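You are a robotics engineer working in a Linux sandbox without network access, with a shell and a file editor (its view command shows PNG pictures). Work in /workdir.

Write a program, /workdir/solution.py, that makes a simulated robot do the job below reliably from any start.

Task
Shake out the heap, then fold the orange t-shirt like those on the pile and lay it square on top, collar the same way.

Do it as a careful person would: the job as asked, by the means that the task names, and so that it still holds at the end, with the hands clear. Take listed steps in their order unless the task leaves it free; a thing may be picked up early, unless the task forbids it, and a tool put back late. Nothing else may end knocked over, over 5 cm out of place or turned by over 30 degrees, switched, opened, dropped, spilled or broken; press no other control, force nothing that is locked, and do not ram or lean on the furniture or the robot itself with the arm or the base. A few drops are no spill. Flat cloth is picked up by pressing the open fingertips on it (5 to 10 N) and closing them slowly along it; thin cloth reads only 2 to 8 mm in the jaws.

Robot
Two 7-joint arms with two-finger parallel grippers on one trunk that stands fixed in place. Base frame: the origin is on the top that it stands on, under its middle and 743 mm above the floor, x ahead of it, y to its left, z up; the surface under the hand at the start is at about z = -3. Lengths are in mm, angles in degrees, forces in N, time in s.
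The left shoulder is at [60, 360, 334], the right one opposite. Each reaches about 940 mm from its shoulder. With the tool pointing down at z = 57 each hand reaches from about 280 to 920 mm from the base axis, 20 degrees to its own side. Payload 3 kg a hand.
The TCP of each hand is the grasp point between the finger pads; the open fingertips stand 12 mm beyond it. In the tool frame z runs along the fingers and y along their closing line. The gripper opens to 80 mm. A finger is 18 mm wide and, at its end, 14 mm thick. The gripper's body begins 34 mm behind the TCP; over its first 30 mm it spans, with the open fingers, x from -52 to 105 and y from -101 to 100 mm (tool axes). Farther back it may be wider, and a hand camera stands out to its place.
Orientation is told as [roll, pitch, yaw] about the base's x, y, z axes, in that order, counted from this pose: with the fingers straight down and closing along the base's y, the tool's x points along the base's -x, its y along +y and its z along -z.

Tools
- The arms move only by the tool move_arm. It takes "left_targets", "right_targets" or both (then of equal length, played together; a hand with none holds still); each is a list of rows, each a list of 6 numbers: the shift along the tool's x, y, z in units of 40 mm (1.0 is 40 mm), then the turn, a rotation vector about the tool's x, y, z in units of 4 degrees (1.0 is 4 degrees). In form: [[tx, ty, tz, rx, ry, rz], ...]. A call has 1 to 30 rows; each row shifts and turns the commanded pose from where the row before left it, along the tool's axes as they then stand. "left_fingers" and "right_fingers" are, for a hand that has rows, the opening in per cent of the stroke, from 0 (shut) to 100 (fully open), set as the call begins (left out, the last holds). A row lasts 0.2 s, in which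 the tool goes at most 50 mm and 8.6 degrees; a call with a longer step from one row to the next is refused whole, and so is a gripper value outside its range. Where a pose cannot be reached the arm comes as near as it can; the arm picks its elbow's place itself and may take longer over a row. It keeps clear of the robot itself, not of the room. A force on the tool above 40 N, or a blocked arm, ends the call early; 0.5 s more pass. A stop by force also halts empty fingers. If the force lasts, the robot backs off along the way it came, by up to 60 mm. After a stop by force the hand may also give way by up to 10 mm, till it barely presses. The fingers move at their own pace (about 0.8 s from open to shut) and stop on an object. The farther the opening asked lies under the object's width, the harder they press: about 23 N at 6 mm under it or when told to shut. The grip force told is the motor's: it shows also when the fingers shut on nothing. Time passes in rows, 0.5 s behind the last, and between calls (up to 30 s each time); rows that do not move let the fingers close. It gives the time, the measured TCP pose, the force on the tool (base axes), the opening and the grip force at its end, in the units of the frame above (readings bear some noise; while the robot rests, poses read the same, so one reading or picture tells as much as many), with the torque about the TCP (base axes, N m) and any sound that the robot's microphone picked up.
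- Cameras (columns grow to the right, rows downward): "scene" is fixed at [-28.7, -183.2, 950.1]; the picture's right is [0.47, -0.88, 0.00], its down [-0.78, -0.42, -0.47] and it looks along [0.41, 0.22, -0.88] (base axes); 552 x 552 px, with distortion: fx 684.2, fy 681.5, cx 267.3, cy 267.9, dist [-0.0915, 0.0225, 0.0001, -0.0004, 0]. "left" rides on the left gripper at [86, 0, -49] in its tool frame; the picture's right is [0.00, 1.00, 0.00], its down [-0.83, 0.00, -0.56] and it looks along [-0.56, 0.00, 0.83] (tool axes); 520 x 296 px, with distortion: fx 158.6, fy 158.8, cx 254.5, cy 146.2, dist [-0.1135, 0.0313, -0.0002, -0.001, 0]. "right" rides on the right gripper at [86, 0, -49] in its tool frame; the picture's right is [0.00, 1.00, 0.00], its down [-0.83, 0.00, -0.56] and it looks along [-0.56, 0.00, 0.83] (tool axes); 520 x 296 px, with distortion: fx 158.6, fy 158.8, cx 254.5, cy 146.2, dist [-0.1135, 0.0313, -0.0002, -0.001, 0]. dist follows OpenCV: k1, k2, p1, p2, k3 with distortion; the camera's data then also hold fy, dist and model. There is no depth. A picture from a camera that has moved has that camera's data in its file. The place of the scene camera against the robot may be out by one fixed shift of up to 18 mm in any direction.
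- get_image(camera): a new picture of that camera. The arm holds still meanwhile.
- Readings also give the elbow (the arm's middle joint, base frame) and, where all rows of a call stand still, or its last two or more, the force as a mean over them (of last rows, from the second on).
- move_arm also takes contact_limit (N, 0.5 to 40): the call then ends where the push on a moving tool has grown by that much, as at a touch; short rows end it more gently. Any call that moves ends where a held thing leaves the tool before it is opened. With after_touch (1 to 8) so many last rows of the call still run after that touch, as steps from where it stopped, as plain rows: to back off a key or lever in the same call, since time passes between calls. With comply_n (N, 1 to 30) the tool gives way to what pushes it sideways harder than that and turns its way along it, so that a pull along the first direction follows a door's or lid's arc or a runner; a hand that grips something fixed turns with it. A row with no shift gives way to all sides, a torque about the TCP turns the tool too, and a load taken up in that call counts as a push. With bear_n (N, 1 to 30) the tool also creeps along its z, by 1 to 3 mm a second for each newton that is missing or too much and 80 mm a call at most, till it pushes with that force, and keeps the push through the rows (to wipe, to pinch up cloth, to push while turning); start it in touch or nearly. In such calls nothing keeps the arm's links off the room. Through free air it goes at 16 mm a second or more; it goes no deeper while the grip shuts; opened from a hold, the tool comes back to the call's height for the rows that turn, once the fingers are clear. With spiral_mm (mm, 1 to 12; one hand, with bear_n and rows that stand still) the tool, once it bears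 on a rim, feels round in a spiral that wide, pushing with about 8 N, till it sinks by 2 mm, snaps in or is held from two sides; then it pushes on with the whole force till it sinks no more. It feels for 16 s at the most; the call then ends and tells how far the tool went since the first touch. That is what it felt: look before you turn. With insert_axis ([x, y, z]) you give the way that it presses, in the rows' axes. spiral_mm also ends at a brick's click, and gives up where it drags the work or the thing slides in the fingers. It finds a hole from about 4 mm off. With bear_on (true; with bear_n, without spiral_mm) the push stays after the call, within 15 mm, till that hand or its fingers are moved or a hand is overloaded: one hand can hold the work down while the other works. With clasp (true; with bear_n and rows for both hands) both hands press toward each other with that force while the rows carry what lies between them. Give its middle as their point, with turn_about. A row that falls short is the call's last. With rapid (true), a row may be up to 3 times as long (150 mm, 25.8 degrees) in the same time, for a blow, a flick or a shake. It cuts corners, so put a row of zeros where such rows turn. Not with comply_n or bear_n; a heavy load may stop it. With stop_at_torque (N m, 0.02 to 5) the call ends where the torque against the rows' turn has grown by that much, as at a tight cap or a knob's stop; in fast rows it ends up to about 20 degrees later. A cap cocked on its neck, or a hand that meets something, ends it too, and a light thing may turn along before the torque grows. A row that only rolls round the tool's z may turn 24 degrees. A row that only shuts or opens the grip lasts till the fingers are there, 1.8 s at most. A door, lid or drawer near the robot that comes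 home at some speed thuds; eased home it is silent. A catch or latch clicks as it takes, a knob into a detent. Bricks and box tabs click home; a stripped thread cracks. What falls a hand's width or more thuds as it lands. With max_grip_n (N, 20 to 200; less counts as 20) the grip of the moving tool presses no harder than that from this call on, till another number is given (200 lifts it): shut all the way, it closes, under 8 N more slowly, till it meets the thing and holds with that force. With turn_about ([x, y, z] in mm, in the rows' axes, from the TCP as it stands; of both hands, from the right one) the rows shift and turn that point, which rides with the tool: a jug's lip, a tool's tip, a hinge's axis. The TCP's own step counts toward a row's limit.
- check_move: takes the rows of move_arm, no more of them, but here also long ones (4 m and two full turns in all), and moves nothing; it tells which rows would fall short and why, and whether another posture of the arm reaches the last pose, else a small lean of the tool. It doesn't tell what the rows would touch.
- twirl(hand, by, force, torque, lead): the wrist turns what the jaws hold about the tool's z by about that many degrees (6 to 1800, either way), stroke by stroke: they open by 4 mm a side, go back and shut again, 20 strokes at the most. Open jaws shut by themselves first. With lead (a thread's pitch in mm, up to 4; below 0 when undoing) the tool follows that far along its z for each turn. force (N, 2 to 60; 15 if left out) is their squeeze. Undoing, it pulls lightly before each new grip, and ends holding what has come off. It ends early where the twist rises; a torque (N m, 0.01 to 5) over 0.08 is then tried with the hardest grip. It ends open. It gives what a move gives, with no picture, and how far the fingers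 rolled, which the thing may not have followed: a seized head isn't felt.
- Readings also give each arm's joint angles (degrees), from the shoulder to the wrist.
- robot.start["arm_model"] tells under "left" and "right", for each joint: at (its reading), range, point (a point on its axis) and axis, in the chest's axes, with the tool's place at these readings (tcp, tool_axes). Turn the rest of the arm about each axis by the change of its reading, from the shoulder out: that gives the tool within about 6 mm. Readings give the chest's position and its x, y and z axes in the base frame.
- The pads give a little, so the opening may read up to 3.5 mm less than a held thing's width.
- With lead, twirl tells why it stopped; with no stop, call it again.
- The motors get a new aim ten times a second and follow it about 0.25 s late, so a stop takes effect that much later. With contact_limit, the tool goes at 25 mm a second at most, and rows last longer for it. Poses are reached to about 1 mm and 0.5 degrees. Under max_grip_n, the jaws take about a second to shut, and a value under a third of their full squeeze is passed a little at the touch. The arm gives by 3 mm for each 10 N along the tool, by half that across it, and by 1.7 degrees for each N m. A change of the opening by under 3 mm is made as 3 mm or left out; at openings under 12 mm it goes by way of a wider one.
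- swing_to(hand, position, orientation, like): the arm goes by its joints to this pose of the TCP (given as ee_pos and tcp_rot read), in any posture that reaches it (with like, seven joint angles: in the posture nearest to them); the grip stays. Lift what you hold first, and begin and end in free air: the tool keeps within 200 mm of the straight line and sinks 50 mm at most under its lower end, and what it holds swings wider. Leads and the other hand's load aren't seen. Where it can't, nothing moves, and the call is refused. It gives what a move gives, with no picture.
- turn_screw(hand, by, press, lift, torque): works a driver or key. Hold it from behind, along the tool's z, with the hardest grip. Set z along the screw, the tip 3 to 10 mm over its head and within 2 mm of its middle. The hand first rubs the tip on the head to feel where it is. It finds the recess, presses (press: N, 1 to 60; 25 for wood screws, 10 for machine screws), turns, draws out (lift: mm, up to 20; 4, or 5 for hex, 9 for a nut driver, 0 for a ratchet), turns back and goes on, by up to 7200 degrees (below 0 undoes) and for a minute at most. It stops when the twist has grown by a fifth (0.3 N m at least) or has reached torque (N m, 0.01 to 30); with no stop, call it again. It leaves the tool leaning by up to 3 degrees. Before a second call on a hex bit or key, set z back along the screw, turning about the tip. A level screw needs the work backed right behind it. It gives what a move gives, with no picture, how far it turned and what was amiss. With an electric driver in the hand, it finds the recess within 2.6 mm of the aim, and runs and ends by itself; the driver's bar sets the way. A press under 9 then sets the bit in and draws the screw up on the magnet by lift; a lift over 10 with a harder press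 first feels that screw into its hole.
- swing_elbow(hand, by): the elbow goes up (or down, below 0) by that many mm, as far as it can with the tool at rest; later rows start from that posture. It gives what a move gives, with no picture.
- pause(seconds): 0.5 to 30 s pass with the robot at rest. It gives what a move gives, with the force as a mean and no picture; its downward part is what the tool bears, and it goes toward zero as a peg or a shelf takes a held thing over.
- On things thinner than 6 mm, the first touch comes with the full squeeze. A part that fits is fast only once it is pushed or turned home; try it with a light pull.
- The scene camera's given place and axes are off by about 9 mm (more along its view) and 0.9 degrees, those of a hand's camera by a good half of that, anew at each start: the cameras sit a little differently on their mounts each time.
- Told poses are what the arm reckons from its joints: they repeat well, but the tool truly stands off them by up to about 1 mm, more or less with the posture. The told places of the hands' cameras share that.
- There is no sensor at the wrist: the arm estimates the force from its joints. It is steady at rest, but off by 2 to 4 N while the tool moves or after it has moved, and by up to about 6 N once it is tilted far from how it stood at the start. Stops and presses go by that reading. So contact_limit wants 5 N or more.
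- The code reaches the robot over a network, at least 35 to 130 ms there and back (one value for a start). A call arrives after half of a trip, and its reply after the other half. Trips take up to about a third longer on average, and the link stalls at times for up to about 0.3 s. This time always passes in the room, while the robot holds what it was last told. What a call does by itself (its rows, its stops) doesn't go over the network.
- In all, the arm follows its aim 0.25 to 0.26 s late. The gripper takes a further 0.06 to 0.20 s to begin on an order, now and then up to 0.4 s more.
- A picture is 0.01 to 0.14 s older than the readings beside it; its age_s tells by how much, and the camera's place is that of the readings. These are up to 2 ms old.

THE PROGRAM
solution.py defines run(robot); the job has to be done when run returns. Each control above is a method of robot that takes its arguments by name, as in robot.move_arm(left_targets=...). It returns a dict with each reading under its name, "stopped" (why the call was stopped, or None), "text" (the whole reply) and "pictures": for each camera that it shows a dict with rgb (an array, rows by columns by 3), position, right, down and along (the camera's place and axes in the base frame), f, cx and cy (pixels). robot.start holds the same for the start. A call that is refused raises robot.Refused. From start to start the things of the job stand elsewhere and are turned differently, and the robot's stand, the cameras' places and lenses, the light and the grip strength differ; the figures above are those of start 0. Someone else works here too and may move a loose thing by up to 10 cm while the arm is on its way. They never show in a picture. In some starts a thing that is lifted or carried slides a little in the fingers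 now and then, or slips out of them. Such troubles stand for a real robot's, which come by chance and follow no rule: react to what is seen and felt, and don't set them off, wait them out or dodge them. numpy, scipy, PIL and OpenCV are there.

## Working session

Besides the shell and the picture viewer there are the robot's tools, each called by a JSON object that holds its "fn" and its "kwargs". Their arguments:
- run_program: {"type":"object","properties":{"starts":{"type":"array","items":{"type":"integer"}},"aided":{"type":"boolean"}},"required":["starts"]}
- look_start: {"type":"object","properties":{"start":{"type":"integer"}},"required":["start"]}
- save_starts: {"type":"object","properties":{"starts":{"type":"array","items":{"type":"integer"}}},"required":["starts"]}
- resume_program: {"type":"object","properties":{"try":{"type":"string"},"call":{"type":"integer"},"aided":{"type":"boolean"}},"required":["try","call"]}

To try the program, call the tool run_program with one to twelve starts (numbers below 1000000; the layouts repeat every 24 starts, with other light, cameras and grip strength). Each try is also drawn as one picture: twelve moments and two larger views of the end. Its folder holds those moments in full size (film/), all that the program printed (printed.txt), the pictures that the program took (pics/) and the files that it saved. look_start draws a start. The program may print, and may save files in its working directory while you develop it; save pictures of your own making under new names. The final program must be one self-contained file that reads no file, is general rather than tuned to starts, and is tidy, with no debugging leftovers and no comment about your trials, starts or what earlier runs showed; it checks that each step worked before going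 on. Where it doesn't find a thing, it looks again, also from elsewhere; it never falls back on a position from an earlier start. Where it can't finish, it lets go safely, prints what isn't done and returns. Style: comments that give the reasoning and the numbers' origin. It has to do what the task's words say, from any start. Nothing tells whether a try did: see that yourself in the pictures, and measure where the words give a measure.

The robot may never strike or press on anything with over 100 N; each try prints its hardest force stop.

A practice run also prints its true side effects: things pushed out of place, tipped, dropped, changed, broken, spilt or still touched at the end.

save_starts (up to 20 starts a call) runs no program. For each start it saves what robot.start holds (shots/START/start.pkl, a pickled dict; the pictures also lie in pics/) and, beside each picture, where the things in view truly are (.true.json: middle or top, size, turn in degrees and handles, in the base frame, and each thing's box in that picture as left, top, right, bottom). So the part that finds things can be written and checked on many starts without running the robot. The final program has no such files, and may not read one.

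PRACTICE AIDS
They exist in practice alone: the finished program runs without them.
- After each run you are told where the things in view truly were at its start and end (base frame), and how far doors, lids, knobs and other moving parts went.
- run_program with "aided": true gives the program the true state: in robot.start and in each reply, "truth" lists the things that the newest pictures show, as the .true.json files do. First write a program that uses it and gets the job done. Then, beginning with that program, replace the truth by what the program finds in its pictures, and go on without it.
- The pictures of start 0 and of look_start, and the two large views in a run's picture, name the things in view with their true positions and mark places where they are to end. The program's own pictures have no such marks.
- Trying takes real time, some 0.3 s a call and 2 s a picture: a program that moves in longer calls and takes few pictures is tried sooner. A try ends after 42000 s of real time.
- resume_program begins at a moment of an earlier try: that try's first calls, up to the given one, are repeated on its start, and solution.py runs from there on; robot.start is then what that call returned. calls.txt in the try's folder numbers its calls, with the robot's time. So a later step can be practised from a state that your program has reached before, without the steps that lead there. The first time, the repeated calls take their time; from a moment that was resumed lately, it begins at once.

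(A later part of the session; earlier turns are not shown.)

View /tmp/a.png

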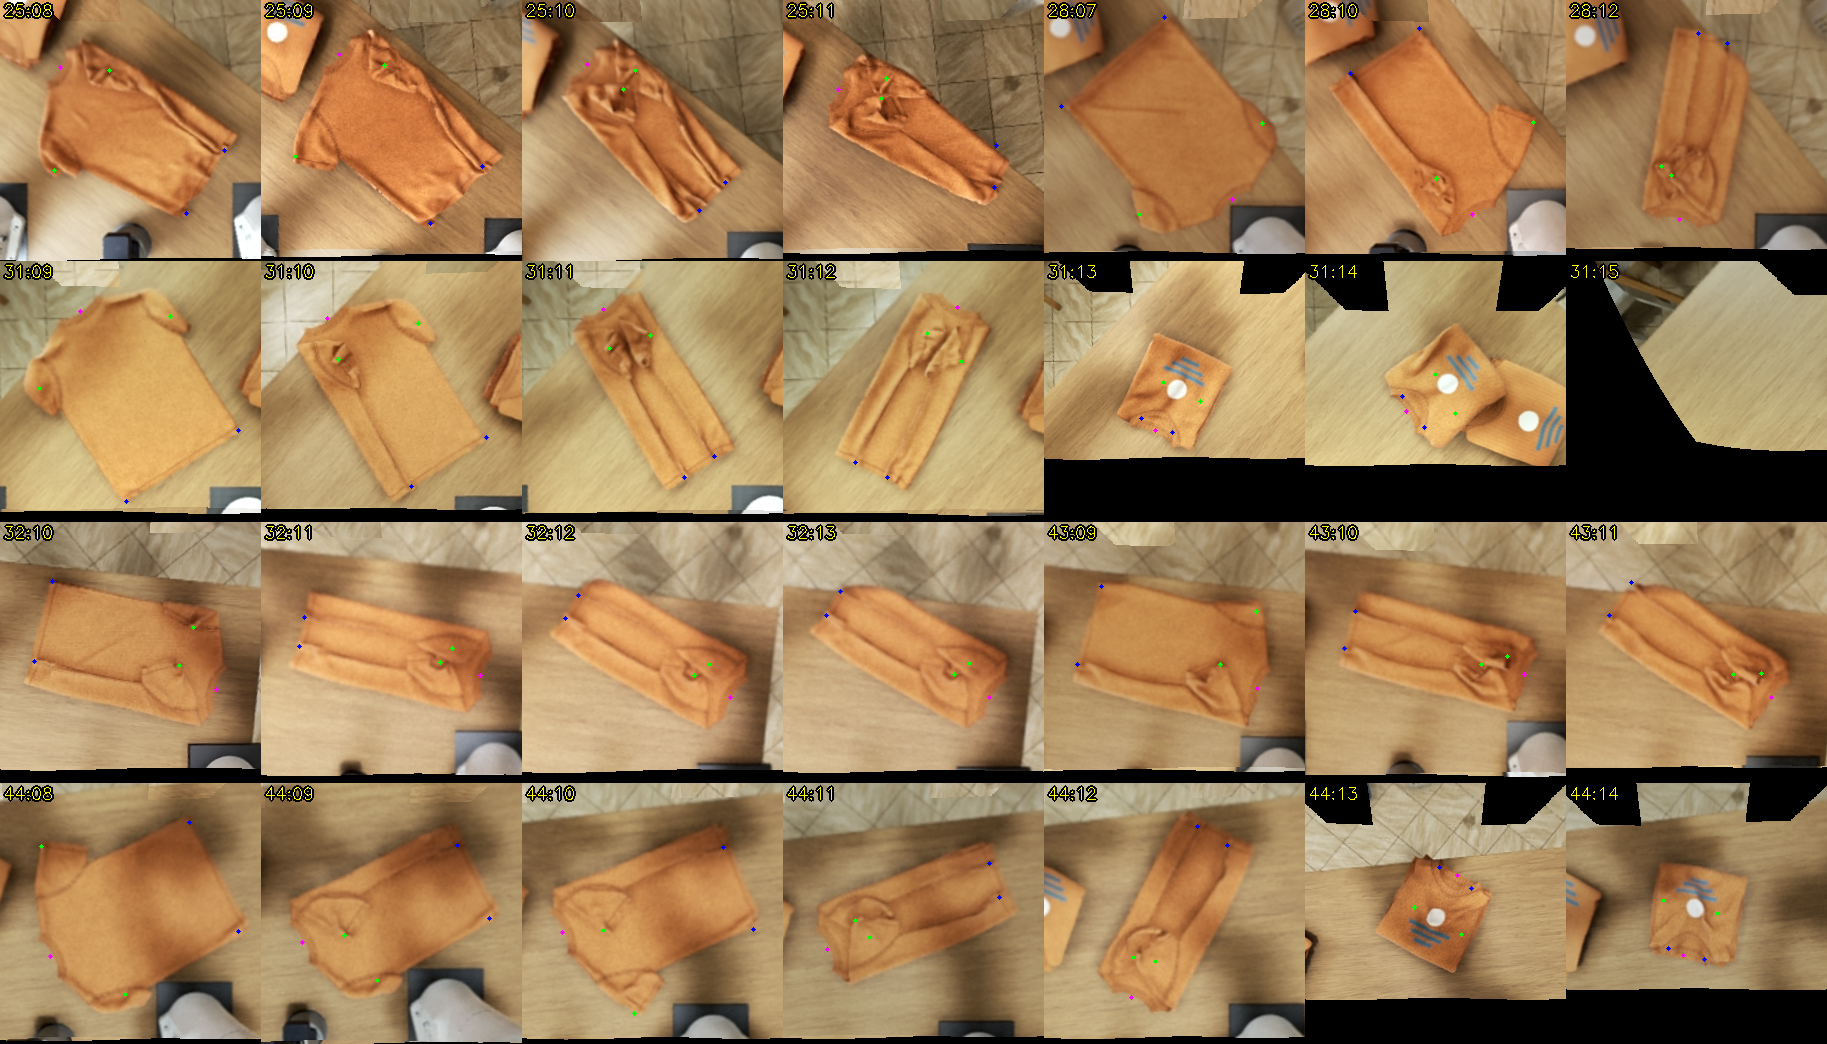

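```bash
cd /workdir && cat > dev/lg.sh <<'E'
#!/bin/bash
# compact log filter
sed -E 's/^\[[0-9]*s\] //; s/(LOOK [0-9]*).*/\1/; s/ J\[[^]]*\]//g; s/(\.[0-9])[0-9]+/\1/g; s/array//g; s/, /,/g; s/  */ /g; s/\{.(max_grip_n|contact_limit).: [0-9]*\}//; s/stopped in row ([0-9]*) \((.)[a-z]* hand\): (.{25}).*( [lr]:\[.* r:\[)/STOP\1\2 \3\4/' | grep -v "^swing\|^eased\|^elbow\|^ELBOW\|^pile\|view>stay"
E
chmod +x dev/lg.sh; dev/lg.sh < runs/038_start42/log.txt | sed -n '/LOOK 3/,/LOOK 5/p' | grep -v let_go | cut -c1-230; echo; dev/lg.sh < runs/038_start24/log.txt | sed -n '/LOOK 9/,/LOOK 10/p' | grep -v let_go| cut -c1-230; echo;  dev/lg.sh < runs/038_start38/log.txt | sed -n '/LOOK 7/,$p' | grep -v let_go| cut -c1-230; echo;  dev/lg.sh < runs/038_start44/log.txt | sed -n '/LOOK 14/,$p' | cut -c1-230; dev/lg.sh < runs/038_start44/log.txt | sed -n '/LOOK 2/,/LOOK 3/p' | grep -v let_go| cut -c1-230
```

```text
LOOK 3
LIE [284.3 161.3 20.8 140.5 53.5] 12.1 113832 False
PLANS 40 [23.1 23. 22.3 21.9 21.9 21.8]
READY 23 ['left','right'] jointR@0=22 nearr@1=33 nearl@9=33
t=130.6 pinch>press 7 40 l:[482.9,-31.5,20.4,-174.7,0.0,-0.1] F[-0.9,-0.4,1.0] w39.9 r:[186.3,-58.2,20.4,4.9,3.6,-0.7] F[-0.1,-0.7,2.3] w39.9
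t=132.3 press>touch 18 None  STOP6r the force on the tool cha l:[482.9,-31.5,14.2,-174.7,0.1,-0.1] F[-1.0,-0.3,1.2] w39.9 r:[186.1,-57.6,14.9,5.0,3.5,-0.5] F[0.6,-0.7,4.7] w39.9
t=134.1 press>touch 14 None  stopped in row 6 (left hand): the force on the tool changed by as much as was asked; the c l:[483.5,-31.9,10.4,-174.7,0.1,-0.1] F[-1.3,0.0,2.4] w39.9
t=139.7 shake_and_lay>pinch 1 0  l:[483.3,-31.6,10.5,-174.7,-0.3,0.1] F[-0.2,-0.3,1.1] w4.6 r:[185.7,-57.4,15.2,5.1,3.4,-0.3] F[0.8,0.8,3.5] w0.8
t=140.4 pinch>stay 1 None l:[483.3,-31.6,10.5,-174.7,-0.3,0.1] F[-0.3,-0.3,1.1] w4.6 r:[185.7,-57.4,15.2,5.1,3.4,-0.3] F[0.8,0.8,3.5] w0.8
LOOK 4
LIE [287.2 152.7 20.6 141.2 58.3] 8.1 119538 False
PLANS 40 [23.2 22.4 22.3 21.8 21.8 21.8]
READY 23 ['left','right'] jointR@0=23 nearl@9=33 jointL@9=33
t=165.8 pinch>press 7 40 l:[483.7,-24.6,20.4,-172.3,0.0,0.1] F[0.2,-1.0,0.5] w39.5 r:[177.5,-66.6,20.8,7.7,8.9,-1.1] F[0.1,0.2,1.9] w39.9
t=167.8 press>touch 18 None  STOP7r the force on the tool cha l:[483.8,-24.3,12.4,-172.3,0.1,0.1] F[0.2,0.2,0.4] w39.5 r:[177.5,-66.5,14.3,8.2,8.9,-1.1] F[-0.6,-0.8,3.3] w39.9
t=169.3 press>touch 13 None  stopped in row 5 (left hand): the force on the tool changed by as much as was asked; the c l:[484.0,-25.0,10.9,-172.3,0.1,0.1] F[-0.5,0.4,2.6] w39.5
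t=174.9 shake_and_lay>pinch 1 0  l:[483.7,-25.1,11.3,-171.9,0.0,-0.3] F[0.1,-0.1,2.8] w4.2 r:[177.5,-66.4,14.6,8.3,8.8,-0.9] F[-0.1,-0.4,1.5] w0.8
t=175.7 pinch>stay 1 None l:[483.7,-25.1,11.3,-171.9,0.0,-0.3] F[0.0,0.1,2.6] w4.2 r:[177.5,-66.4,14.6,8.3,8.8,-0.9] F[-0.2,-0.4,1.3] w0.8
LOOK 5

LOOK 9
SEE (([-0.4, 0.2]),0.0) flaw 21.4
FOLD [ 251.9 -328.8 55.5] 2.6 farl@0=3 jointL@0=3 fingl@0=6
READY 3 ['right','left'] fingl@0=6 farl@0=11 jointL@0=11
t=481.7 pinch>press 7 34 r:[409.3,-409.8,18.1,55.4,0.0,5.2] F[0.5,1.2,2.4] w34.4 l:[658.0,-195.0,18.0,-117.6,-17.3,6.6] F[-0.5,1.4,1.6] w34.6
t=483.7 press>touch 17 None  stopped in row 7 (left hand): the force on the tool changed by as much as was asked; the c r:[409.7,-409.9,9.5,55.4,0.0,4.7] F[1.1,1.7,1.6] w34.4 l:[657.9,-195.7,11.8,-117.6,-17.3,6.4] F[1.1,0.4,3.5] w
t=484.9 press>touch 12 None  stopped in row 3 (right hand): the force on the tool changed by as much as was asked; the r:[410.0,-409.8,8.0,55.4,0.0,4.7] F[0.6,2.3,2.6] w34.4
t=485.8 fold>pinch 2 0  r:[402.1,-405.6,8.6,55.4,0.0,4.7] F[1.7,2.0,2.4] w2.3 l:[651.0,-190.3,11.7,-117.6,-17.3,6.5] F[2.4,-0.8,1.9] w0.0
LOOK 10

LOOK 7
SEE (([ 0.8,-5.6]),0.3) flaw 15.0
FOLD [242.2 231.4 -43.2] 18.4 mastL@0=18 jointR@1=23 jointL@0=24
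READY 18 ['left','right'] mastL@0=22 jointR@1=23 jointL@0=24
t=252.3 pinch>press 7 34 l:[137.1,88.5,17.3,-43.2,14.1,4.8] F[-0.6,0.7,0.5] w44.1 r:[313.4,-189.5,16.2,136.9,-9.6,6.4] F[-1.5,-0.4,0.0] w43.5
t=253.8 press>touch 17 None  STOP5r the force on the tool cha l:[137.8,88.9,11.7,-43.2,14.1,4.8] F[-0.7,0.4,0.0] w33.1 r:[313.5,-189.4,12.0,136.9,-9.5,6.3] F[-0.6,-0.2,3.6] w35.5
t=255.1 press>touch 14 None  stopped in row 4 (left hand): the force on the tool changed by as much as was asked; the c l:[137.7,88.3,9.7,-43.3,14.1,4.8] F[-0.9,1.1,0.2] w33.1
t=256.1 fold>pinch 2 0  l:[143.7,94.6,9.8,-43.3,14.1,4.7] F[-1.0,1.6,-0.1] w20.1 r:[319.4,-183.1,12.9,137.0,-9.6,6.3] F[-0.6,0.0,0.2] w22.6
t=256.9 pinch>stay 1 None l:[143.9,94.6,9.9,-43.3,14.1,4.7] F[-0.9,1.4,-0.1] w4.8 r:[319.5,-183.1,12.8,137.0,-9.6,6.3] F[-0.6,0.0,0.3] w7.0
t=260.5 fold>bear 15 None l:[227.3,184.4,17.5,-42.8,24.8,-14.4] F[-1.8,0.8,1.4] w2.5 r:[516.6,26.3,17.0,136.7,0.1,15.0] F[-1.1,-0.9,0.6] w0.7

LOOK 14
STACK (([1.3,2.8]),7.0) (([-149.6, 311.8]),6.5) 326.2
READY -1 ['left','right'] arms@5=12 nearr@2=14 jointR@2=14
t=500.5 pinch>press 6 40 l:[535.5,-77.4,33.8,-107.3,-11.8,-5.0] F[0.2,-1.9,1.0] w56.4 r:[481.5,-247.9,32.6,72.7,-12.0,4.8] F[1.0,-2.1,0.0] w52.0
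t=504.3 press>touch 27 None  STOP16l the force on the tool cha l:[536.0,-76.8,15.2,-107.3,-11.8,-4.8] F[-0.1,-2.1,3.7] w39.8 r:[481.7,-247.8,13.1,72.6,-11.8,5.3] F[0.3,-3.1,2.0] w39.8
t=505.8 press>touch 14 None  stopped in row 5 (right hand): the force on the tool changed by as much as was asked; the r:[481.9,-247.7,12.2,72.6,-11.8,5.3] F[-0.9,-3.1,4.4] w39.8
t=506.8 carry>pinch 2 0  l:[526.5,-73.8,16.1,-107.2,-11.8,-4.8] F[0.5,-1.2,3.7] w23.7 r:[471.8,-243.7,12.4,72.4,-11.7,5.2] F[0.3,-2.8,4.5] w24.2
t=507.6 pinch>stay 1 None l:[526.1,-73.8,16.2,-107.1,-11.8,-5.0] F[-0.3,-0.7,3.7] w9.2 r:[472.2,-244.7,13.0,72.7,-11.7,4.9] F[1.2,-2.8,4.2] w10.3
t=513.7 carry>bear 28 None l:[279.7,365.7,311.8,-114.0,-11.8,-0.3] F[1.0,-1.6,-0.4] w0.0 r:[210.1,201.8,314.3,67.8,-12.9,4.1] F[-0.5,-3.3,-1.0] w5.8
SWING right [210.1 201.8 314.3 67.8 -12.9 4.1] it found no way there; nothing moved
SWING right [210.1 201.8 314.3 67.8 -12.9 4.1] it found no way there; nothing moved
SWING right [210.1 201.8 314.3 67.8 -12.9 4.1] it found no way there; nothing moved
t=521.4 let_go>stay 1 40.0 l:[400.4,479.7,399.9,0.0,0.0,0.0] F[0.3,-0.3,0.8] w40.0 r:[409.8,104.5,314.1,45.9,-12.8,4.3] F[-0.4,-2.0,-0.4] w39.6
t=522.3 let_go>rise 1 None l:[400.4,479.7,400.0,0.0,0.0,0.0] F[0.3,-0.3,0.7] w40.0 r:[409.8,104.5,314.1,45.9,-12.8,4.3] F[-0.4,-2.0,-0.3] w39.6
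t=523.1 let_go>stay 1 40.0 l:[400.4,479.7,400.0,0.0,0.0,0.0] F[0.3,-0.4,0.7] w40.0 r:[409.8,104.5,314.1,45.9,-12.8,4.3] F[-0.3,-2.0,-0.4] w39.6
t=523.8 let_go>rise 1 None l:[400.4,479.7,400.0,0.0,0.0,0.0] F[0.4,-0.4,0.7] w40.0 r:[409.8,104.5,314.1,45.9,-12.8,4.3] F[-0.4,-1.9,-0.3] w39.6
LOOK 2
PLANS 50 [ 8.7 4.4 1.6 1.4 0.3 -0.2]
READY 9 ['right','left'] fingl@0=-13 pilel@0=-4 fingr@0=-0
t=82.2 pinch>press 7 50 stopped in row 7 (left hand): the force on the tool passed its limit at 40 N (the readings r:[623.4,-171.3,25.4,141.1,0.3,0.0] F[0.9,-3.2,0.5] w49.9 l:[251.3,129.3,26.3,-39.0,7.5,0.2] F[-0.4,-1.6,1.3] w52.0
FAIL stopped in row 7 (left hand): the force on the tool passed its limit at 40 N (the readings are from after the stop); the commanded pose is now the measured one {'right': ([ 623. ,-171. , 25.1, 141.1, 0. , 0. ]),'left': ([251.
LOOK 3
```

```bash
cd /workdir && cat > dev/lays.py <<'E'
# lays.py dirs: for each lay: kind, nearest true corner of each grip, jaw, span, result
import sys,re,numpy as np
for d in sys.argv[1:]:
    out=[]; P=re.split(r'LOOK \d+ ',open(d+'/log.txt').read())[1:]
    for a,b in zip(P,P[1:]+['None\n']):
        if 'PLANS' not in a: continue
        t,u=eval(a.split('\n')[0]),eval(b.split('\n')[0]); k={'60':'T','50':'E','40':'G'}[re.findall(r'PLANS (\d+)',a)[-1]]
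        g=lambda pat:[(np.array(eval(p)),float(w)) for p,w in re.findall(r'[lr]:(\[.*?\]) F\[.*?\] w([\d.]+)',([l for l in a.split('\n') if re.search(pat,l)] or [''])[-1])]
        pin,be=g('shake_and_lay>pinch'),g('(shake_and_lay|stretch)>bear'); s=k+(re.findall(r'READY (\S+)',a) or ['?'])[-1]+'('
        for (p,w),(q,w2) in zip(pin,be or pin):
            dd=np.linalg.norm(np.array(t[0])[:,:2]-p[:2],axis=1) if t else np.zeros(4); s+='%s%d/%.1f '%('hhcc'[dd.argmin()],dd.min(),w2)
        if len(be)==2: s+='%d'%np.linalg.norm(be[0][0][:2]-be[1][0][:2])
        out.append(s.strip()+')'+('!' if 'FAIL' in a else '')+'%d'%(100*u[2] if u else -1))
    print(d.split('start')[-1],' '.join(out))
E
python3 dev/lays.py runs/038_*; cat runs/037_start{4,5,9,21}/log.txt | grep ">bear" | grep -o " w[0-9.]*" | sort | uniq -c; grep -h "PLANS\|READY" runs/038_start36/log.txt | cut -c1-90 | head -12; grep -h "SETBACK" runs/038_*/log.txt | cut -c40-130; cat dev/simshow.py
```

```text
24 T38(c21/5.9)32 E27(c22/3.4 h22/4.9 528)65 G18(c26/4.3 h32/3.8 365)79 G-48()!80 T40(c17/4.0)41 E28(h7/7.2 c24/2.9 526)64 G17(c28/2.3 h20/3.1 366)96
25 T31(c19/5.8)39 E-10(c15/3.8 c19/4.1 483)73 G-9(c22/4.9 h23/3.5 350)91 G-7(c133/0.0 c129/2.6)91 G-7(c131/2.9 c119/3.5 250)87
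28 T19(c23/5.7)35 E4(h17/4.5 c20/2.9 544)61 G-7(c99/2.8 h118/2.2 274)!77 G-18(h28/4.6 c42/4.1 341)87 G6(h31/2.7 h18/3.9 318)92
31 T5(c22/5.0)35 E18(c33/4.0 h18/3.6 545)70 G14(c105/3.8 h89/2.2 295)82 G15(c41/2.7 c65/3.3 297)77 G-8(h15/3.6 c15/3.4 362)93 G19(c26/3.8 h23/3.1 361)96 G15(c136/3.8 c143/4.0 281)93
32 T36(c21/6.5)32 E13(h13/4.6 c18/4.6 531)65 G9(c201/2.9 c21/3.9 343)86 T33(c9/4.2)37 E13(c11/4.0 c9/3.9 543)75 G9(h24/4.3 h24/3.9 332)92 G22(h26/3.4 c43/4.5 359)95
36 T-29(c16/2.8)40 T30(c39/4.8)34 T35(c24/4.2)32 T35(c16/3.6)37 T20(h15/2.8)38 T36(c109/3.9)40 T35(h8/6.4)35 T6(h31/0.0)-1
38 T36(c13/5.8)36 E8(c18/3.1 c14/4.2 533)76 G21(h19/3.1 c6/4.5 362)97
40 T37(c17/5.9)30 E26(h18/5.9 c12/4.3 532)61 G21(c70/5.1 c124/3.5 295)73 T38(h23/4.3)33 E31(c74/3.0 h14/4.6 544)56 G28(h34/4.6 c13/3.2 364)89 G16(c155/3.5 c122/3.5 275)87 G35(h49/3.8 h26/3.8 250)-1
42 T38(c10/7.2)37 E36(h23/4.9 c8/4.2 543)60 G23(c24/4.6 h33/0.8)63 G23(c28/4.2 h34/0.8)64 G23(c28/4.6 h33/0.0)65 G23(c29/4.2 h32/1.1)65 G23(c30/4.9 h34/1.1)66 G22(c124/2.7 h80/3.8 280)-1
43 T30(c18/6.1)34 E-19(c8/5.8 c15/3.1 505)67 G10(h19/1.9 h29/3.4 343)90 G9(h21/2.8 h55/4.3 280)82 G7(c18/6.0 c133/2.4 295)86 G11(h17/4.6 c19/5.2 363)94
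44 T27(c22/5.3)33 E9()!33 T39(c13/3.7)37 E16(c18/5.5 h16/3.0 544)65 G-4(c125/4.1 h77/3.5 278)84 G11(h27/5.3 c30/4.1 344)93
53 T34(c24/5.8)32 E32(h12/4.7 c21/3.2 544)62 G23(c25/3.6 h12/4.3 362)92 G25(c14/3.9 h19/4.1 358)86 G28(c10/4.0 h20/4.3 367)86 G28(c11/3.9 h19/4.3 361)87 G28(c10/3.8 h21/4.3 364)86 G28(c10/3.8 h17/4.2 362)-1
    162  w0.0
[27s] PLANS 60 [-28.7 -32.4 -34.2 -34.8 -37.4 -46.5]
[35s] READY -29 ['right'] mastR@0=7 jointR@0=9 arms@12=15
[395s] PLANS 50 [-73.6 -75.2 -77.4 -79.6 -82.7 -85.7]
[463s] PLANS 60 [29.8 29.8 29.5 14.4  9.6  9.6]
[474s] READY 30 ['left'] fingl@0=14 jointL@12=27 nearl@12=40
[826s] PLANS 50 [-23.  -23.5 -24.1 -25.2 -27.6 -29.4]
[933s] PLANS 60 [35.1 35.1 34.8 25.8 25.7 25.7]
[938s] READY 35 ['left'] jointL@12=27 nearl@9=39 fingl@0=50
[1245s] PLANS 50 [-23.4 -23.7 -23.9 -24.6 -26.3 -29. ]
[1374s] PLANS 60 [35.4 35.3 35.  25.5 25.4 25.4]
[1379s] READY 35 ['left'] jointL@12=27 nearl@9=35 fingl@0=51
[1633s] PLANS 50 [-23.  -23.5 -24.2 -28.9 -29.6 -29.6]



the arm can: row 13 (row 13: joint 1 at its end (1 is at the shoulder); short by 23.0 mm an
the arm can: row 1 (row 1: joint 1 at its end (1 is at the shoulder); short by 28.0 mm and 
the arm can: row 1 (row 1: joint 1 at its end (1 is at the shoulder); short by 27.0 mm and 
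# simshow.py out cols size N.. : outlines of the offline runs
import sys,pickle; sys.path.insert(0,'/workdir/dev')
from sol import *
from tile import tile
size=int(sys.argv[3]); ims=[]
for n in sys.argv[4:]:
    to,ta,po,pa=pickle.load(open('/workdir/dev/lay.pkl','rb'))[int(n)%24]
    g=Grid((300,0),760,1520/size); im=np.full(g.shape+(3,),255,np.uint8)
    def pl(p,col,closed=True,t=1): cv2.polylines(im,[np.int32(g.index(p)[:,::-1]*16)],closed,col,t,cv2.LINE_AA,4)
    pl(Frame(to,ta).to_base(box(-600,600,-400,400)),(0,0,0)); P=Frame(po,pa); pl(P.to_base(PILE_OUTLINE),(0,0,0),t=2); pl(P.to_base([[0,0],[130,0]]),(0,0,0),t=2)
    for f in ROBOT_FEET: pl(f,(90,90,90))
    T=[e for k,e in pickle.load(open(f'/tmp/f_start{n}/tr.pkl','rb')) if k=='c']
    for e in T:
        a=cv2.contourArea(np.float32(e)); 
        col=(200,200,200) if e is T[0] else (0,0,255) if a>160000 else (0,160,0) if a>120000 else (255,0,0) if a>90000 else (200,0,200)
        pl(e,col)
    ims.append(np.ascontiguousarray(im[::-1,::-1]))
tile(ims,int(sys.argv[2]),sys.argv[1],sys.argv[4:])
```

```bash
cd /workdir && wc -l src/*.py dev/*.py && cat src/10_base.py src/20_arms.py
```

```text
   135 src/10_base.py
   329 src/20_arms.py
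   222 src/30_vision.py
   178 src/35_shirt.py
   459 src/40_plan.py
   379 src/50_job.py
    18 dev/col.py
    24 dev/dry.py
     1 dev/dry0.py
    19 dev/e1.py
    20 dev/e10.py
     8 dev/e11.py
    22 dev/e12.py
    24 dev/e13.py
    22 dev/e14.py
    35 dev/e15.py
    50 dev/e2.py
    22 dev/e3.py
    19 dev/e4.py
    40 dev/e5.py
    49 dev/e6.py
    43 dev/e7.py
    35 dev/e8.py
    24 dev/e9.py
     5 dev/ed.py
    39 dev/fake.py
    25 dev/fing.py
    27 dev/geo.py
    65 dev/hook.py
     9 dev/judge.py
    14 dev/lays.py
    60 dev/lib0.py
    38 dev/lib1.py
    20 dev/mos.py
    10 dev/orth.py
    10 dev/pw.py
    10 dev/rows.py
    22 dev/sheet.py
    40 dev/show.py
    12 dev/sim.py
    48 dev/simhook.py
    18 dev/simshow.py
     9 dev/snaps.py
  1702 dev/sol.py
     9 dev/st.py
    27 dev/t1.py
    17 dev/t10.py
    16 dev/t11.py
    10 dev/t12.py
    17 dev/t13.py
    15 dev/t14.py
    20 dev/t15.py
    40 dev/t16.py
    27 dev/t17.py
    25 dev/t2.py
    26 dev/t3.py
    11 dev/t4.py
    17 dev/t5.py
    17 dev/t6.py
     7 dev/t7.py
    31 dev/t8.py
     7 dev/t9.py
    17 dev/tile.py
  4716 total
"""Shake out a crumpled t-shirt, fold it like those on the pile and lay it on top.

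Lengths are in mm, angles in degrees, forces in N; places are in the base frame.
"""
import contextlib
import functools
import itertools

import cv2
import numpy as np
from scipy import ndimage, optimize
from scipy.sparse import csgraph
from scipy.spatial.transform import Rotation

HANDS = ("left", "right")
SIDE = {"left": 1, "right": -1}
OTHER = {"left": "right", "right": "left"}


class Trouble(Exception):
    """A step did not work; the job looks at the shirt again and goes on from there."""


# ---------------------------------------------------------------- plane geometry

def norm(v):
    return np.linalg.norm(v, axis=-1)


def unit(v):
    v = np.asarray(v, float)
    return v / np.maximum(norm(v), 1e-9)[..., None]


def heading(angle):
    return np.stack([np.cos(np.radians(angle)), np.sin(np.radians(angle))], -1)


def angle_of(v):
    return np.degrees(np.arctan2(v[..., 1], v[..., 0]))


def wrap(angle):
    return (angle + 180) % 360 - 180


def left_of(v):
    return np.stack([-v[..., 1], v[..., 0]], -1)


def box(x0, x1, y0, y1):
    return np.array([[x0, y0], [x1, y0], [x1, y1], [x0, y1]], float)


def outline_points(polygon, spacing):
    """Points at even spacing round a closed polygon."""
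    ring = np.vstack([polygon, polygon[:1]])
    run = np.concatenate([[0], np.cumsum(norm(np.diff(ring, axis=0)))])
    marks = np.arange(0, run[-1], spacing)
    return np.stack([np.interp(marks, run, ring[:, k]) for k in (0, 1)], -1)


class Frame:
    """A place and heading on the table. For a shirt, x runs from hem to collar."""

    def __init__(self, origin, angle):
        self.origin, self.angle = np.array(origin, float), float(angle)
        self.x = heading(angle)
        self.y = left_of(self.x)

    def to_base(self, local):
        return self.origin + np.asarray(local, float) @ np.array([self.x, self.y])

    def to_local(self, xy):
        return (np.asarray(xy, float) - self.origin) @ np.array([self.x, self.y]).T

    def moved(self, local, turn=0):
        return Frame(self.to_base(local), self.angle + turn)

    def offset_of(self, other):
        """The move that takes this frame to another."""
        return self.to_local(other.origin), wrap(other.angle - self.angle)

    @property
    def place(self):
        return np.append(self.origin, self.angle)

    @classmethod
    def at(cls, place):
        return cls(place[:2], place[2])


class Grid:
    """A square top-down map; rows run along the base's x, columns along its y."""

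    def __init__(self, centre, reach, cell):
        self.cell = cell
        self.corner = np.asarray(centre, float) - reach
        self.shape = (int(2 * reach / cell) + 1,) * 2
        self.xy = self.corner + cell * np.moveaxis(np.indices(self.shape), 0, -1)

    def index(self, xy):
        return (np.asarray(xy, float) - self.corner) / self.cell

    def sample(self, values, xy):
        where = np.moveaxis(self.index(np.atleast_2d(xy)), -1, 0)
        return ndimage.map_coordinates(values, where, order=1, mode="nearest", output=float)

    def fill(self, *polygons):
        mask = np.zeros(self.shape, np.uint8)
        for polygon in polygons:
            cv2.fillPoly(mask, [np.int32(self.index(polygon)[:, ::-1] * 16)], 1, shift=4)
        return mask > 0

    def depth_in(self, mask):
        """Distance to the mask's edge: positive inside it, negative outside."""
        inside, outside = (cv2.distanceTransform(np.uint8(m), cv2.DIST_L2, 5) for m in (mask, ~mask))
        return np.where(mask, inside - 0.5, 0.5 - outside) * self.cell

    def outline(self, mask):
        rings = cv2.findContours(np.uint8(mask), cv2.RETR_EXTERNAL, cv2.CHAIN_APPROX_NONE)[0]
        return self.corner + self.cell * max(rings, key=cv2.contourArea)[:, 0, ::-1]


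def largest_part(mask):
    labels, count = ndimage.label(mask)
    return labels == 1 + np.bincount(labels.ravel())[1:].argmax() if count else mask


def opened(mask, size):
    """The mask without what is thinner than size cells."""
    disc = cv2.getStructuringElement(cv2.MORPH_ELLIPSE, (size, size))
    return cv2.morphologyEx(np.uint8(mask), cv2.MORPH_OPEN, disc) > 0


# ---------------------------------------------------------------- the arms' shape and reach

# A pose is [x, y, z, yaw, pitch, roll] of the TCP. At yaw 0 the fingers close along y and the
# camera is on the -x side; a positive pitch leans the hand away from its camera. A way is an
# array of poses, and "ways" holds one for each hand that moves.
SHOULDER = {hand: np.array([60.0, 360 * SIDE[hand], 334]) for hand in HANDS}
UPPER_ARM, FOREARM, WRIST_OFFSET, HAND_LENGTH = 327, 393, 88, 207     # from the arm model
WRIST_SPAN = (225, 716)           # shoulder to wrist, with the elbow at the ends of its range
JOINT_RANGE = 164                 # of the first and the last joint, either way from its middle
FINGERTIP = 12                    # beyond the TCP
STROKE = 80
UP = np.array([0, 0, 1.0])

# Balls [x, y, z, radius] that cover a hand (tool frame) and the mast between the arms, and balls
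# [share of the link, offset along the joint's axis, radius] for the arm's links. They are fitted
# to where check_move says that the arms meet, and agree with it to about 20 mm.
HAND_BALLS = np.array([[0, 0, -5, 25], [0, -75, -65, 31], [0, 75, -65, 31], [70, 0, -60, 32],
                       [0, -45, -135, 38], [0, 45, -135, 38], [0, 0, -220, 48]], float)
MAST_BALLS = np.array([[0, 0, 25, 45], [30, 0, 100, 22], [-25, 0, 100, 22], [-80, 0, 100, 22]]
                      + [[-0.2 * (z - 110), 0, z, 20] for z in range(170, 900, 50)], float)
FOREARM_BALLS = ((0, -100, 42), (0, 100, 42), (0.25, -60, 45), (0.25, 60, 45), (0.6, 0, 55))
UPPER_ARM_BALLS = ((0, -90, 52), (0, 90, 52), (0.5, 0, 55), (1, -60, 78), (1, 60, 78))
HAND_CORNERS = np.array([[*xy, -34] for xy in [*box(-32, 32, -100, 100), (105, 0), (-52, 0)]])


def pose(xy, z, yaw, pitch=0, roll=0):
    xy = np.asarray(xy, float)
    return np.stack(np.broadcast_arrays(xy[..., 0], xy[..., 1], z, yaw, pitch, roll), -1)


def raised(poses, by):
    return poses + np.array([0, 0, by, 0, 0, 0])


def part(ways, poses):
    return {hand: way[poses] for hand, way in ways.items()}


def along_way(way, marks):
    """The poses at fractional places in a way."""
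    count = way.shape[-2]
    return np.transpose([np.interp(marks, range(count), own) for own in np.eye(count)]) @ way


def tool_axes(poses):
    turns = Rotation.from_euler("ZYX", poses.reshape(-1, 6)[:, 3:], degrees=True)
    return (turns.as_matrix() * [-1, 1, -1]).reshape(poses.shape[:-1] + (3, 3))


def bearing(hand, poses):
    return angle_of(poses[..., :2] - SHOULDER[hand][:2])


def wrist_turn(hand, poses, wrist):
    """How far the last joint stands from the middle of its range, which is at -45."""
    upright = poses[..., 3] - bearing(hand, wrist) + 45 * SIDE[hand]
    to_wrist = angle_of(np.einsum("...i,...ij->...j", wrist - poses[..., :3], tool_axes(poses)))
    return upright + wrap(to_wrist + 45 * SIDE[hand] - upright)


def unwound(hand, way):
    """The way with whole turns taken off its yaw, so that it begins in the wrist's range."""
    way = np.array(way, float, ndmin=2)
    first = way[..., :1, :]
    way[..., 3] -= 360 * np.round(wrist_turn(hand, first, elbow_and_wrist(hand, first)[1]) / 360)
    return way


def turned_round(way):
    """The same grips with the camera on the hand's other side."""
    return way * [1, 1, 1, 1, -1, -1] + [0, 0, 0, 180, 0, 0]


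def leaned(hand, way):
    """The way with the hand leant where upright it would barely reach."""
    height = way[..., 2] + HAND_LENGTH - SHOULDER[hand][2]
    near = np.sqrt(np.maximum((WRIST_SPAN[0] + 22) ** 2 - np.maximum(height, 0) ** 2, 0))
    far = np.sqrt(np.maximum((WRIST_SPAN[1] - 25) ** 2 - height ** 2, 0))
    outward = heading(way[..., 3] - bearing(hand, way))       # how pitch and roll move the wrist
    # The camera and the hand's body keep off the table, and a pinch needs both fingertips down.
    roll = np.interp(way[..., 2], (20, 25, 60), (6, 16, 28))
    way = way.copy()
    for axis, limits in enumerate(((-14, 25), (-roll, roll))):
        radius = (norm(way[..., :2] - SHOULDER[hand][:2]) - WRIST_OFFSET
                  + HAND_LENGTH * (np.radians(way[..., 4:]) * outward).sum(-1))
        lean = np.degrees((np.clip(radius, near, far) - radius) / HAND_LENGTH)
        way[..., 4 + axis] = np.clip(
            way[..., 4 + axis] + lean * outward[..., axis] / np.maximum(outward[..., axis] ** 2, 0.3), *limits)
    return way


def through_gap(hand, way):
    """The way with the wrist kept before the mast, where the hand goes past it on the other arm's side."""
    back = (70, -150 * SIDE[hand]) - way[:, :2]
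    x, y = (np.minimum(norm(back) / HAND_LENGTH, 0.9)[:, None] * heading(angle_of(back) - way[:, 3])).T
    lean = np.degrees([np.arctan2(x, np.sqrt(1 - x * x - y * y)), -np.arcsin(y)])
    return np.where(back[:, :1] > 0, pose(way[:, :2], way[:, 2], way[:, 3], *lean), leaned(hand, way))


def elbow_and_wrist(hand, poses):
    """Where they stand with the elbow up."""
    along_tool, shoulder = tool_axes(poses)[..., 2], SHOULDER[hand]
    flange = poses[..., :3] - HAND_LENGTH * along_tool
    back = unit((shoulder - flange) * [1, 1, 0]) + 0.3 * UP       # roughly along the forearm
    wrist = flange + WRIST_OFFSET * unit(back - along_tool * (back * along_tool).sum(-1, keepdims=True))
    span, out = norm(wrist - shoulder)[..., None], unit(wrist - shoulder)
    foot = (span ** 2 + UPPER_ARM ** 2 - FOREARM ** 2) / (2 * span)
    rise = np.sqrt(np.maximum(UPPER_ARM ** 2 - foot ** 2, 0))
    return shoulder + foot * out + rise * unit(UP - out * out[..., 2:]), wrist


def arm_shape(hand, poses):
    """Balls that cover the arm, and how far it is from its joints' ends."""
    axes, shoulder = tool_axes(poses), SHOULDER[hand]
    elbow, wrist = elbow_and_wrist(hand, poses)
    balls = [(poses[..., :3] + axes @ ball[:3], ball[3]) for ball in HAND_BALLS]
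    wrist_axis = unit(np.cross(axes[..., 2], wrist - poses[..., :3]))
    elbow_axis = unit(np.cross(UP, wrist - shoulder))
    balls += [(wrist + share * (elbow - wrist) + aside * wrist_axis, r) for share, aside, r in FOREARM_BALLS]
    balls += [(elbow + share * (shoulder - elbow) + aside * elbow_axis, r) for share, aside, r in UPPER_ARM_BALLS]
    balls.append((np.broadcast_to(shoulder - 230 * UP, elbow.shape), 105))
    turn = np.maximum(abs(wrist_turn(hand, poses, wrist)), abs(bearing(hand, wrist)))
    # A hand that is low has to come down past the shoulder's height, where the span is least.
    least_span = norm(np.maximum(wrist - shoulder, [-np.inf, -np.inf, 0]))
    slack = np.min([least_span - WRIST_SPAN[0], WRIST_SPAN[1] - norm(wrist - shoulder),
                    norm((wrist - shoulder)[..., :2]) - 80,         # over the shoulder, the arm would spin
                    4 * (JOINT_RANGE - 3 - turn)], axis=0)          # a degree counts as 4 mm
    return (np.stack([b[0] for b in balls], -2), np.array([b[1] for b in balls])), slack


def gap(first, second):
    """The least distance between two sets of balls."""
    a, b = np.float32(first[0]), np.float32(second[0])
    squares = (a * a).sum(-1)[..., None] + (b * b).sum(-1)[..., None, :] - 2 * a @ np.swapaxes(b, -1, -2)
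    return (np.sqrt(np.abs(squares)) - np.float32(first[1][:, None] + second[1])).min((-1, -2))


def own_clearances(shape, slack):
    """How far one arm keeps from its joints' ends, the mast and its own shoulder."""
    at, radii = shape
    return [slack, gap(shape, (MAST_BALLS[:, :3], MAST_BALLS[:, 3])),
            gap((at[..., :7, :], radii[:7]), (at[..., -4:, :], radii[-4:]))]


def clearances(ways):
    """All clearances of the arms, pose by pose; a hand that has no way is parked."""
    left, right = (arm_shape(hand, ways.get(hand, PARKED[hand][None])) for hand in HANDS)
    return own_clearances(*left) + own_clearances(*right) + [gap(left[0], right[0])]


def least(rooms):
    """The least of several clearances all along a way."""
    return functools.reduce(np.minimum, rooms).min(-1)


def underside(poses):
    """The lowest corners of a hand's body and camera."""
    return poses[..., None, :3] + HAND_CORNERS @ np.swapaxes(tool_axes(poses), -1, -2)


def posture(hand, goal):
    """The joint angles for a pose with the elbow up and the wrist not wound round."""
    elbow, wrist = elbow_and_wrist(hand, goal)
    toward, side = bearing(hand, wrist), SIDE[hand]
    upper, fore, tool = (np.degrees(np.arctan2(link[:2] @ heading(toward), link[2]))
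                         for link in (elbow - SHOULDER[hand], wrist - elbow, -tool_axes(goal)[:, 2]))
    upper, fore = upper - 14.6, fore % 360 + 12.1       # the elbow joint lies off both links' axes
    return np.array([-side * toward, upper, 0, fore - upper, 0, 180 + tool - fore,
                     side * wrist_turn(hand, goal, wrist) - 45]).tolist()


# ---------------------------------------------------------------- moving

PARKED = {hand: pose((400, 480 * SIDE[hand]), 400, 0) for hand in HANDS}
IN_GAP = {hand: pose((50, 150 * SIDE[hand]), 480, -87 * SIDE[hand]) for hand in HANDS}
ROW_TIME = 0.2
BRISK, CALM, GENTLE, CREEP = 235, 150, 80, 8      # speeds in mm/s
EMPTY_JAWS = 1.2                          # cloth reads 2 mm or more


def swung_aside(hand, at):
    """A pose a little higher and farther round the shoulder, away from the other arm."""
    shoulder, turn = SHOULDER[hand][:2], 22 * SIDE[hand]
    return pose(Frame(shoulder, turn).to_base(at[:2] - shoulder), max(at[2], 180), at[3] + turn, *at[4:])


def swing_costs(hand, stops):
    """The costs of a hand's swings between its stops, as [from, to, the other hand's stop].

    The robot's own way round an obstacle grazes it, so swings that pass near anything are dear.
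    """
    own, shoulder = stops[hand], SHOULDER[hand][:2]
    polar = np.column_stack([norm(own[:, :2] - shoulder), bearing(hand, own), own[:, 2:]])
    ways = polar[:, None, None] + np.linspace(0, 1, 16)[:, None] * (polar - polar[:, None])[:, :, None]
    ways[..., :2] = shoulder + ways[..., :1] * heading(ways[..., 1])
    shape, slack = arm_shape(hand, ways[:, :, None])
    _, from_mast, _ = own_clearances(shape, slack)
    room = np.minimum(gap(shape, arm_shape(OTHER[hand], stops[OTHER[hand]][:, None])[0]), from_mast + 30)
    lengths = norm(np.diff(ways, axis=2)).sum(-1, keepdims=True)
    return np.minimum(lengths / 20, 1) + (lengths + 1) / 1000 * (1 + (np.maximum(70 - room, 0) / 12) ** 4).mean(-1)


class Arms:
    """Both arms, moved through poses in the base frame."""

    def __init__(self, robot):
        self.robot, self.reading = robot, robot.start

    def pose(self, hand):
        return unwound(hand, [*self.reading[hand + "_ee_pos"], *self.reading[hand + "_tcp_rot"][::-1]])[0]

    def force(self, hand):
        return np.array(self.reading[hand + "_contact_force"])

    def opening(self, hand):
        return self.reading[hand + "_gripper_width"]

    def rows(self, hand, way):
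        """The tool's own steps that lead from where it is through these poses."""
        way = np.vstack([self.pose(hand), way])
        axes = tool_axes(way)
        shifts = np.einsum("nij,ni->nj", axes[:-1], np.diff(way[:, :3], axis=0))
        turns = Rotation.from_matrix(np.swapaxes(axes[:-1], 1, 2) @ axes[1:]).as_rotvec(degrees=True)
        return np.hstack([shifts / 40, turns / 4]).round(5).tolist()

    def play(self, rows, opening=None, **options):
        """Run rows. Gives the reason of a stop, if contact_limit asks for one."""
        call = {hand + "_targets": steps for hand, steps in rows.items()}
        if opening is not None:
            call.update({hand + "_fingers": 100 * opening / STROKE for hand in rows})
        try:
            self.reading = self.robot.move_arm(**call, **options)
        except self.robot.Refused as refusal:
            raise Trouble(f"a move was refused: {refusal}")
        if self.reading["stopped"] and "contact_limit" not in options:
            raise Trouble(self.reading["stopped"])
        return self.reading["stopped"]

    def stay(self, hands, opening=None, **options):
        """Come to rest, or let the fingers go to an opening."""
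        self.play({hand: [[0] * 6] for hand in hands}, opening, **options)

    def in_steps(self, ways, speeds=None):
        """A pose for each row, going straight from pose to pose; without speeds, 30 at most."""
        ways = {hand: np.vstack([self.pose(hand), way]) for hand, way in ways.items()}
        for way in ways.values():
            way[0, 3] = way[1, 3] + wrap(way[0, 3] - way[1, 3])
        legs = np.array([np.diff(way, axis=0) for way in ways.values()])
        # A row may turn by a degree for each 6 mm that it may go.
        lengths = np.maximum(norm(legs[..., :3]), 6 * norm(legs[..., 3:])).max(0) + 1e-6
        strides = lengths.sum() / (30 - len(lengths)) if speeds is None else ROW_TIME * np.asarray(speeds)
        marks = np.concatenate([leg + np.arange(1, n + 1) / n for leg, n in enumerate(np.ceil(lengths / strides))])
        return {hand: along_way(way, marks) for hand, way in ways.items()}

    def follow(self, ways, speeds=BRISK, opening=None, **options):
        """Go through the ways' poses, all hands in step, with a speed for each leg or for all."""
        ways, setbacks = self.in_steps(ways, speeds), 0
        while rows := {hand: self.rows(hand, way[:30]) for hand, way in ways.items() if len(way)}:
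            if stop := self.play(rows, opening, **options):
                return stop
            off = np.max([norm(way[:30, :3] - self.pose(hand)[:3]) for hand, way in ways.items()], axis=0)
            if off[-1] < 20:
                ways = part(ways, slice(30, None))
            elif (setbacks := setbacks + 1) > 3:
                raise Trouble("a hand fell short of its aim")
            else:
                log('SETBACK', self.reading.get('text', '').split('reach')[-1][:200])
                self.raise_elbows(ways)
                ways = self.in_steps(part(ways, slice(min(off.argmin() + 2, len(off) - 1), None)), np.min(speeds))

    def can_follow(self, ways):
        try:
            reply = self.robot.check_move(**{hand + "_targets": self.rows(hand, way)
                                             for hand, way in self.in_steps(ways).items()})
        except self.robot.Refused:
            return False
        return reply["text"].startswith("every row is in reach")

    def rise(self, hands, height):
        """Lift the hands straight to a height, or as near to it as they come."""
        with contextlib.suppress(Trouble):
            self.follow({hand: raised(self.pose(hand), max(height - self.pose(hand)[2], 0)) for hand in hands}, CALM)

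    def touch(self, goals):
        """Lower each hand toward its pose till it barely presses on something."""
        while goals and (stop := self.follow(goals, CREEP, contact_limit=6)):
            goals = {hand: goal for hand, goal in goals.items() if f"({OTHER[hand]} hand)" in stop}

    def swing(self, hand, goal):
        try:
            self.reading = self.robot.swing_to(hand=hand, position=goal[:3].tolist(), like=posture(hand, goal),
                                               orientation=wrap(goal[:2:-1]).tolist())
        except self.robot.Refused as refusal:
            log('SWING', hand, goal, refusal)
            return False
        log('swing', hand, goal, self.reading['t'], self.reading[hand + '_joint angles'], self.reading['stopped'])
        if self.reading["stopped"]:
            raise Trouble(self.reading["stopped"])
        return True

    def travel(self, goals):
        """Swing the empty hands to these poses, one at a time and well clear of each other."""
        stops = {}
        for hand in HANDS:
            ends = self.pose(hand), unwound(hand, goals.get(hand, PARKED[hand]))[0]
            stops[hand] = np.array([*ends, *(swung_aside(hand, end) for end in ends), PARKED[hand], IN_GAP[hand]])
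        # A state is 6 times the left hand's stop plus the right one's: they go from 0 to 7.
        costs = (np.einsum("acb,bd->abcd", swing_costs("left", stops), np.eye(6))
                 + np.einsum("bda,ac->abcd", swing_costs("right", stops), np.eye(6))).reshape(36, 36)
        state, refusals = 0, 0
        while state != 7:
            following = csgraph.dijkstra(costs.T.copy(), indices=7, return_predecessors=True)[1][state]
            hand, stop = ("left", following // 6) if following % 6 == state % 6 else ("right", following % 6)
            if norm(self.pose(hand) - stops[hand][stop]) < 5 or self.swing(hand, stops[hand][stop]):
                state = following
            elif (refusals := refusals + 1) > 2:
                raise Trouble("the arms are in each other's way")
            else:
                costs[state, following] = 0

    def raise_elbows(self, hands):
        """An elbow that has drifted to the side would drift on, and run into the mast or a joint's end."""
        for hand in hands:
            if self.reading[hand + "_elbow"][2] < elbow_and_wrist(hand, self.pose(hand))[0][2] - 4:
                log('ELBOW', hand, self.reading[hand + '_joint angles'], self.reading[hand + '_elbow'], elbow_and_wrist(hand, self.pose(hand))[0], self.pose(hand))
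                with contextlib.suppress(self.robot.Refused):
                    self.reading = self.robot.swing_elbow(hand=hand, by=300)
                log('elbow', self.reading['t'], self.reading[hand + '_joint angles'], self.reading[hand + '_elbow'], self.pose(hand), self.reading['stopped'])
```

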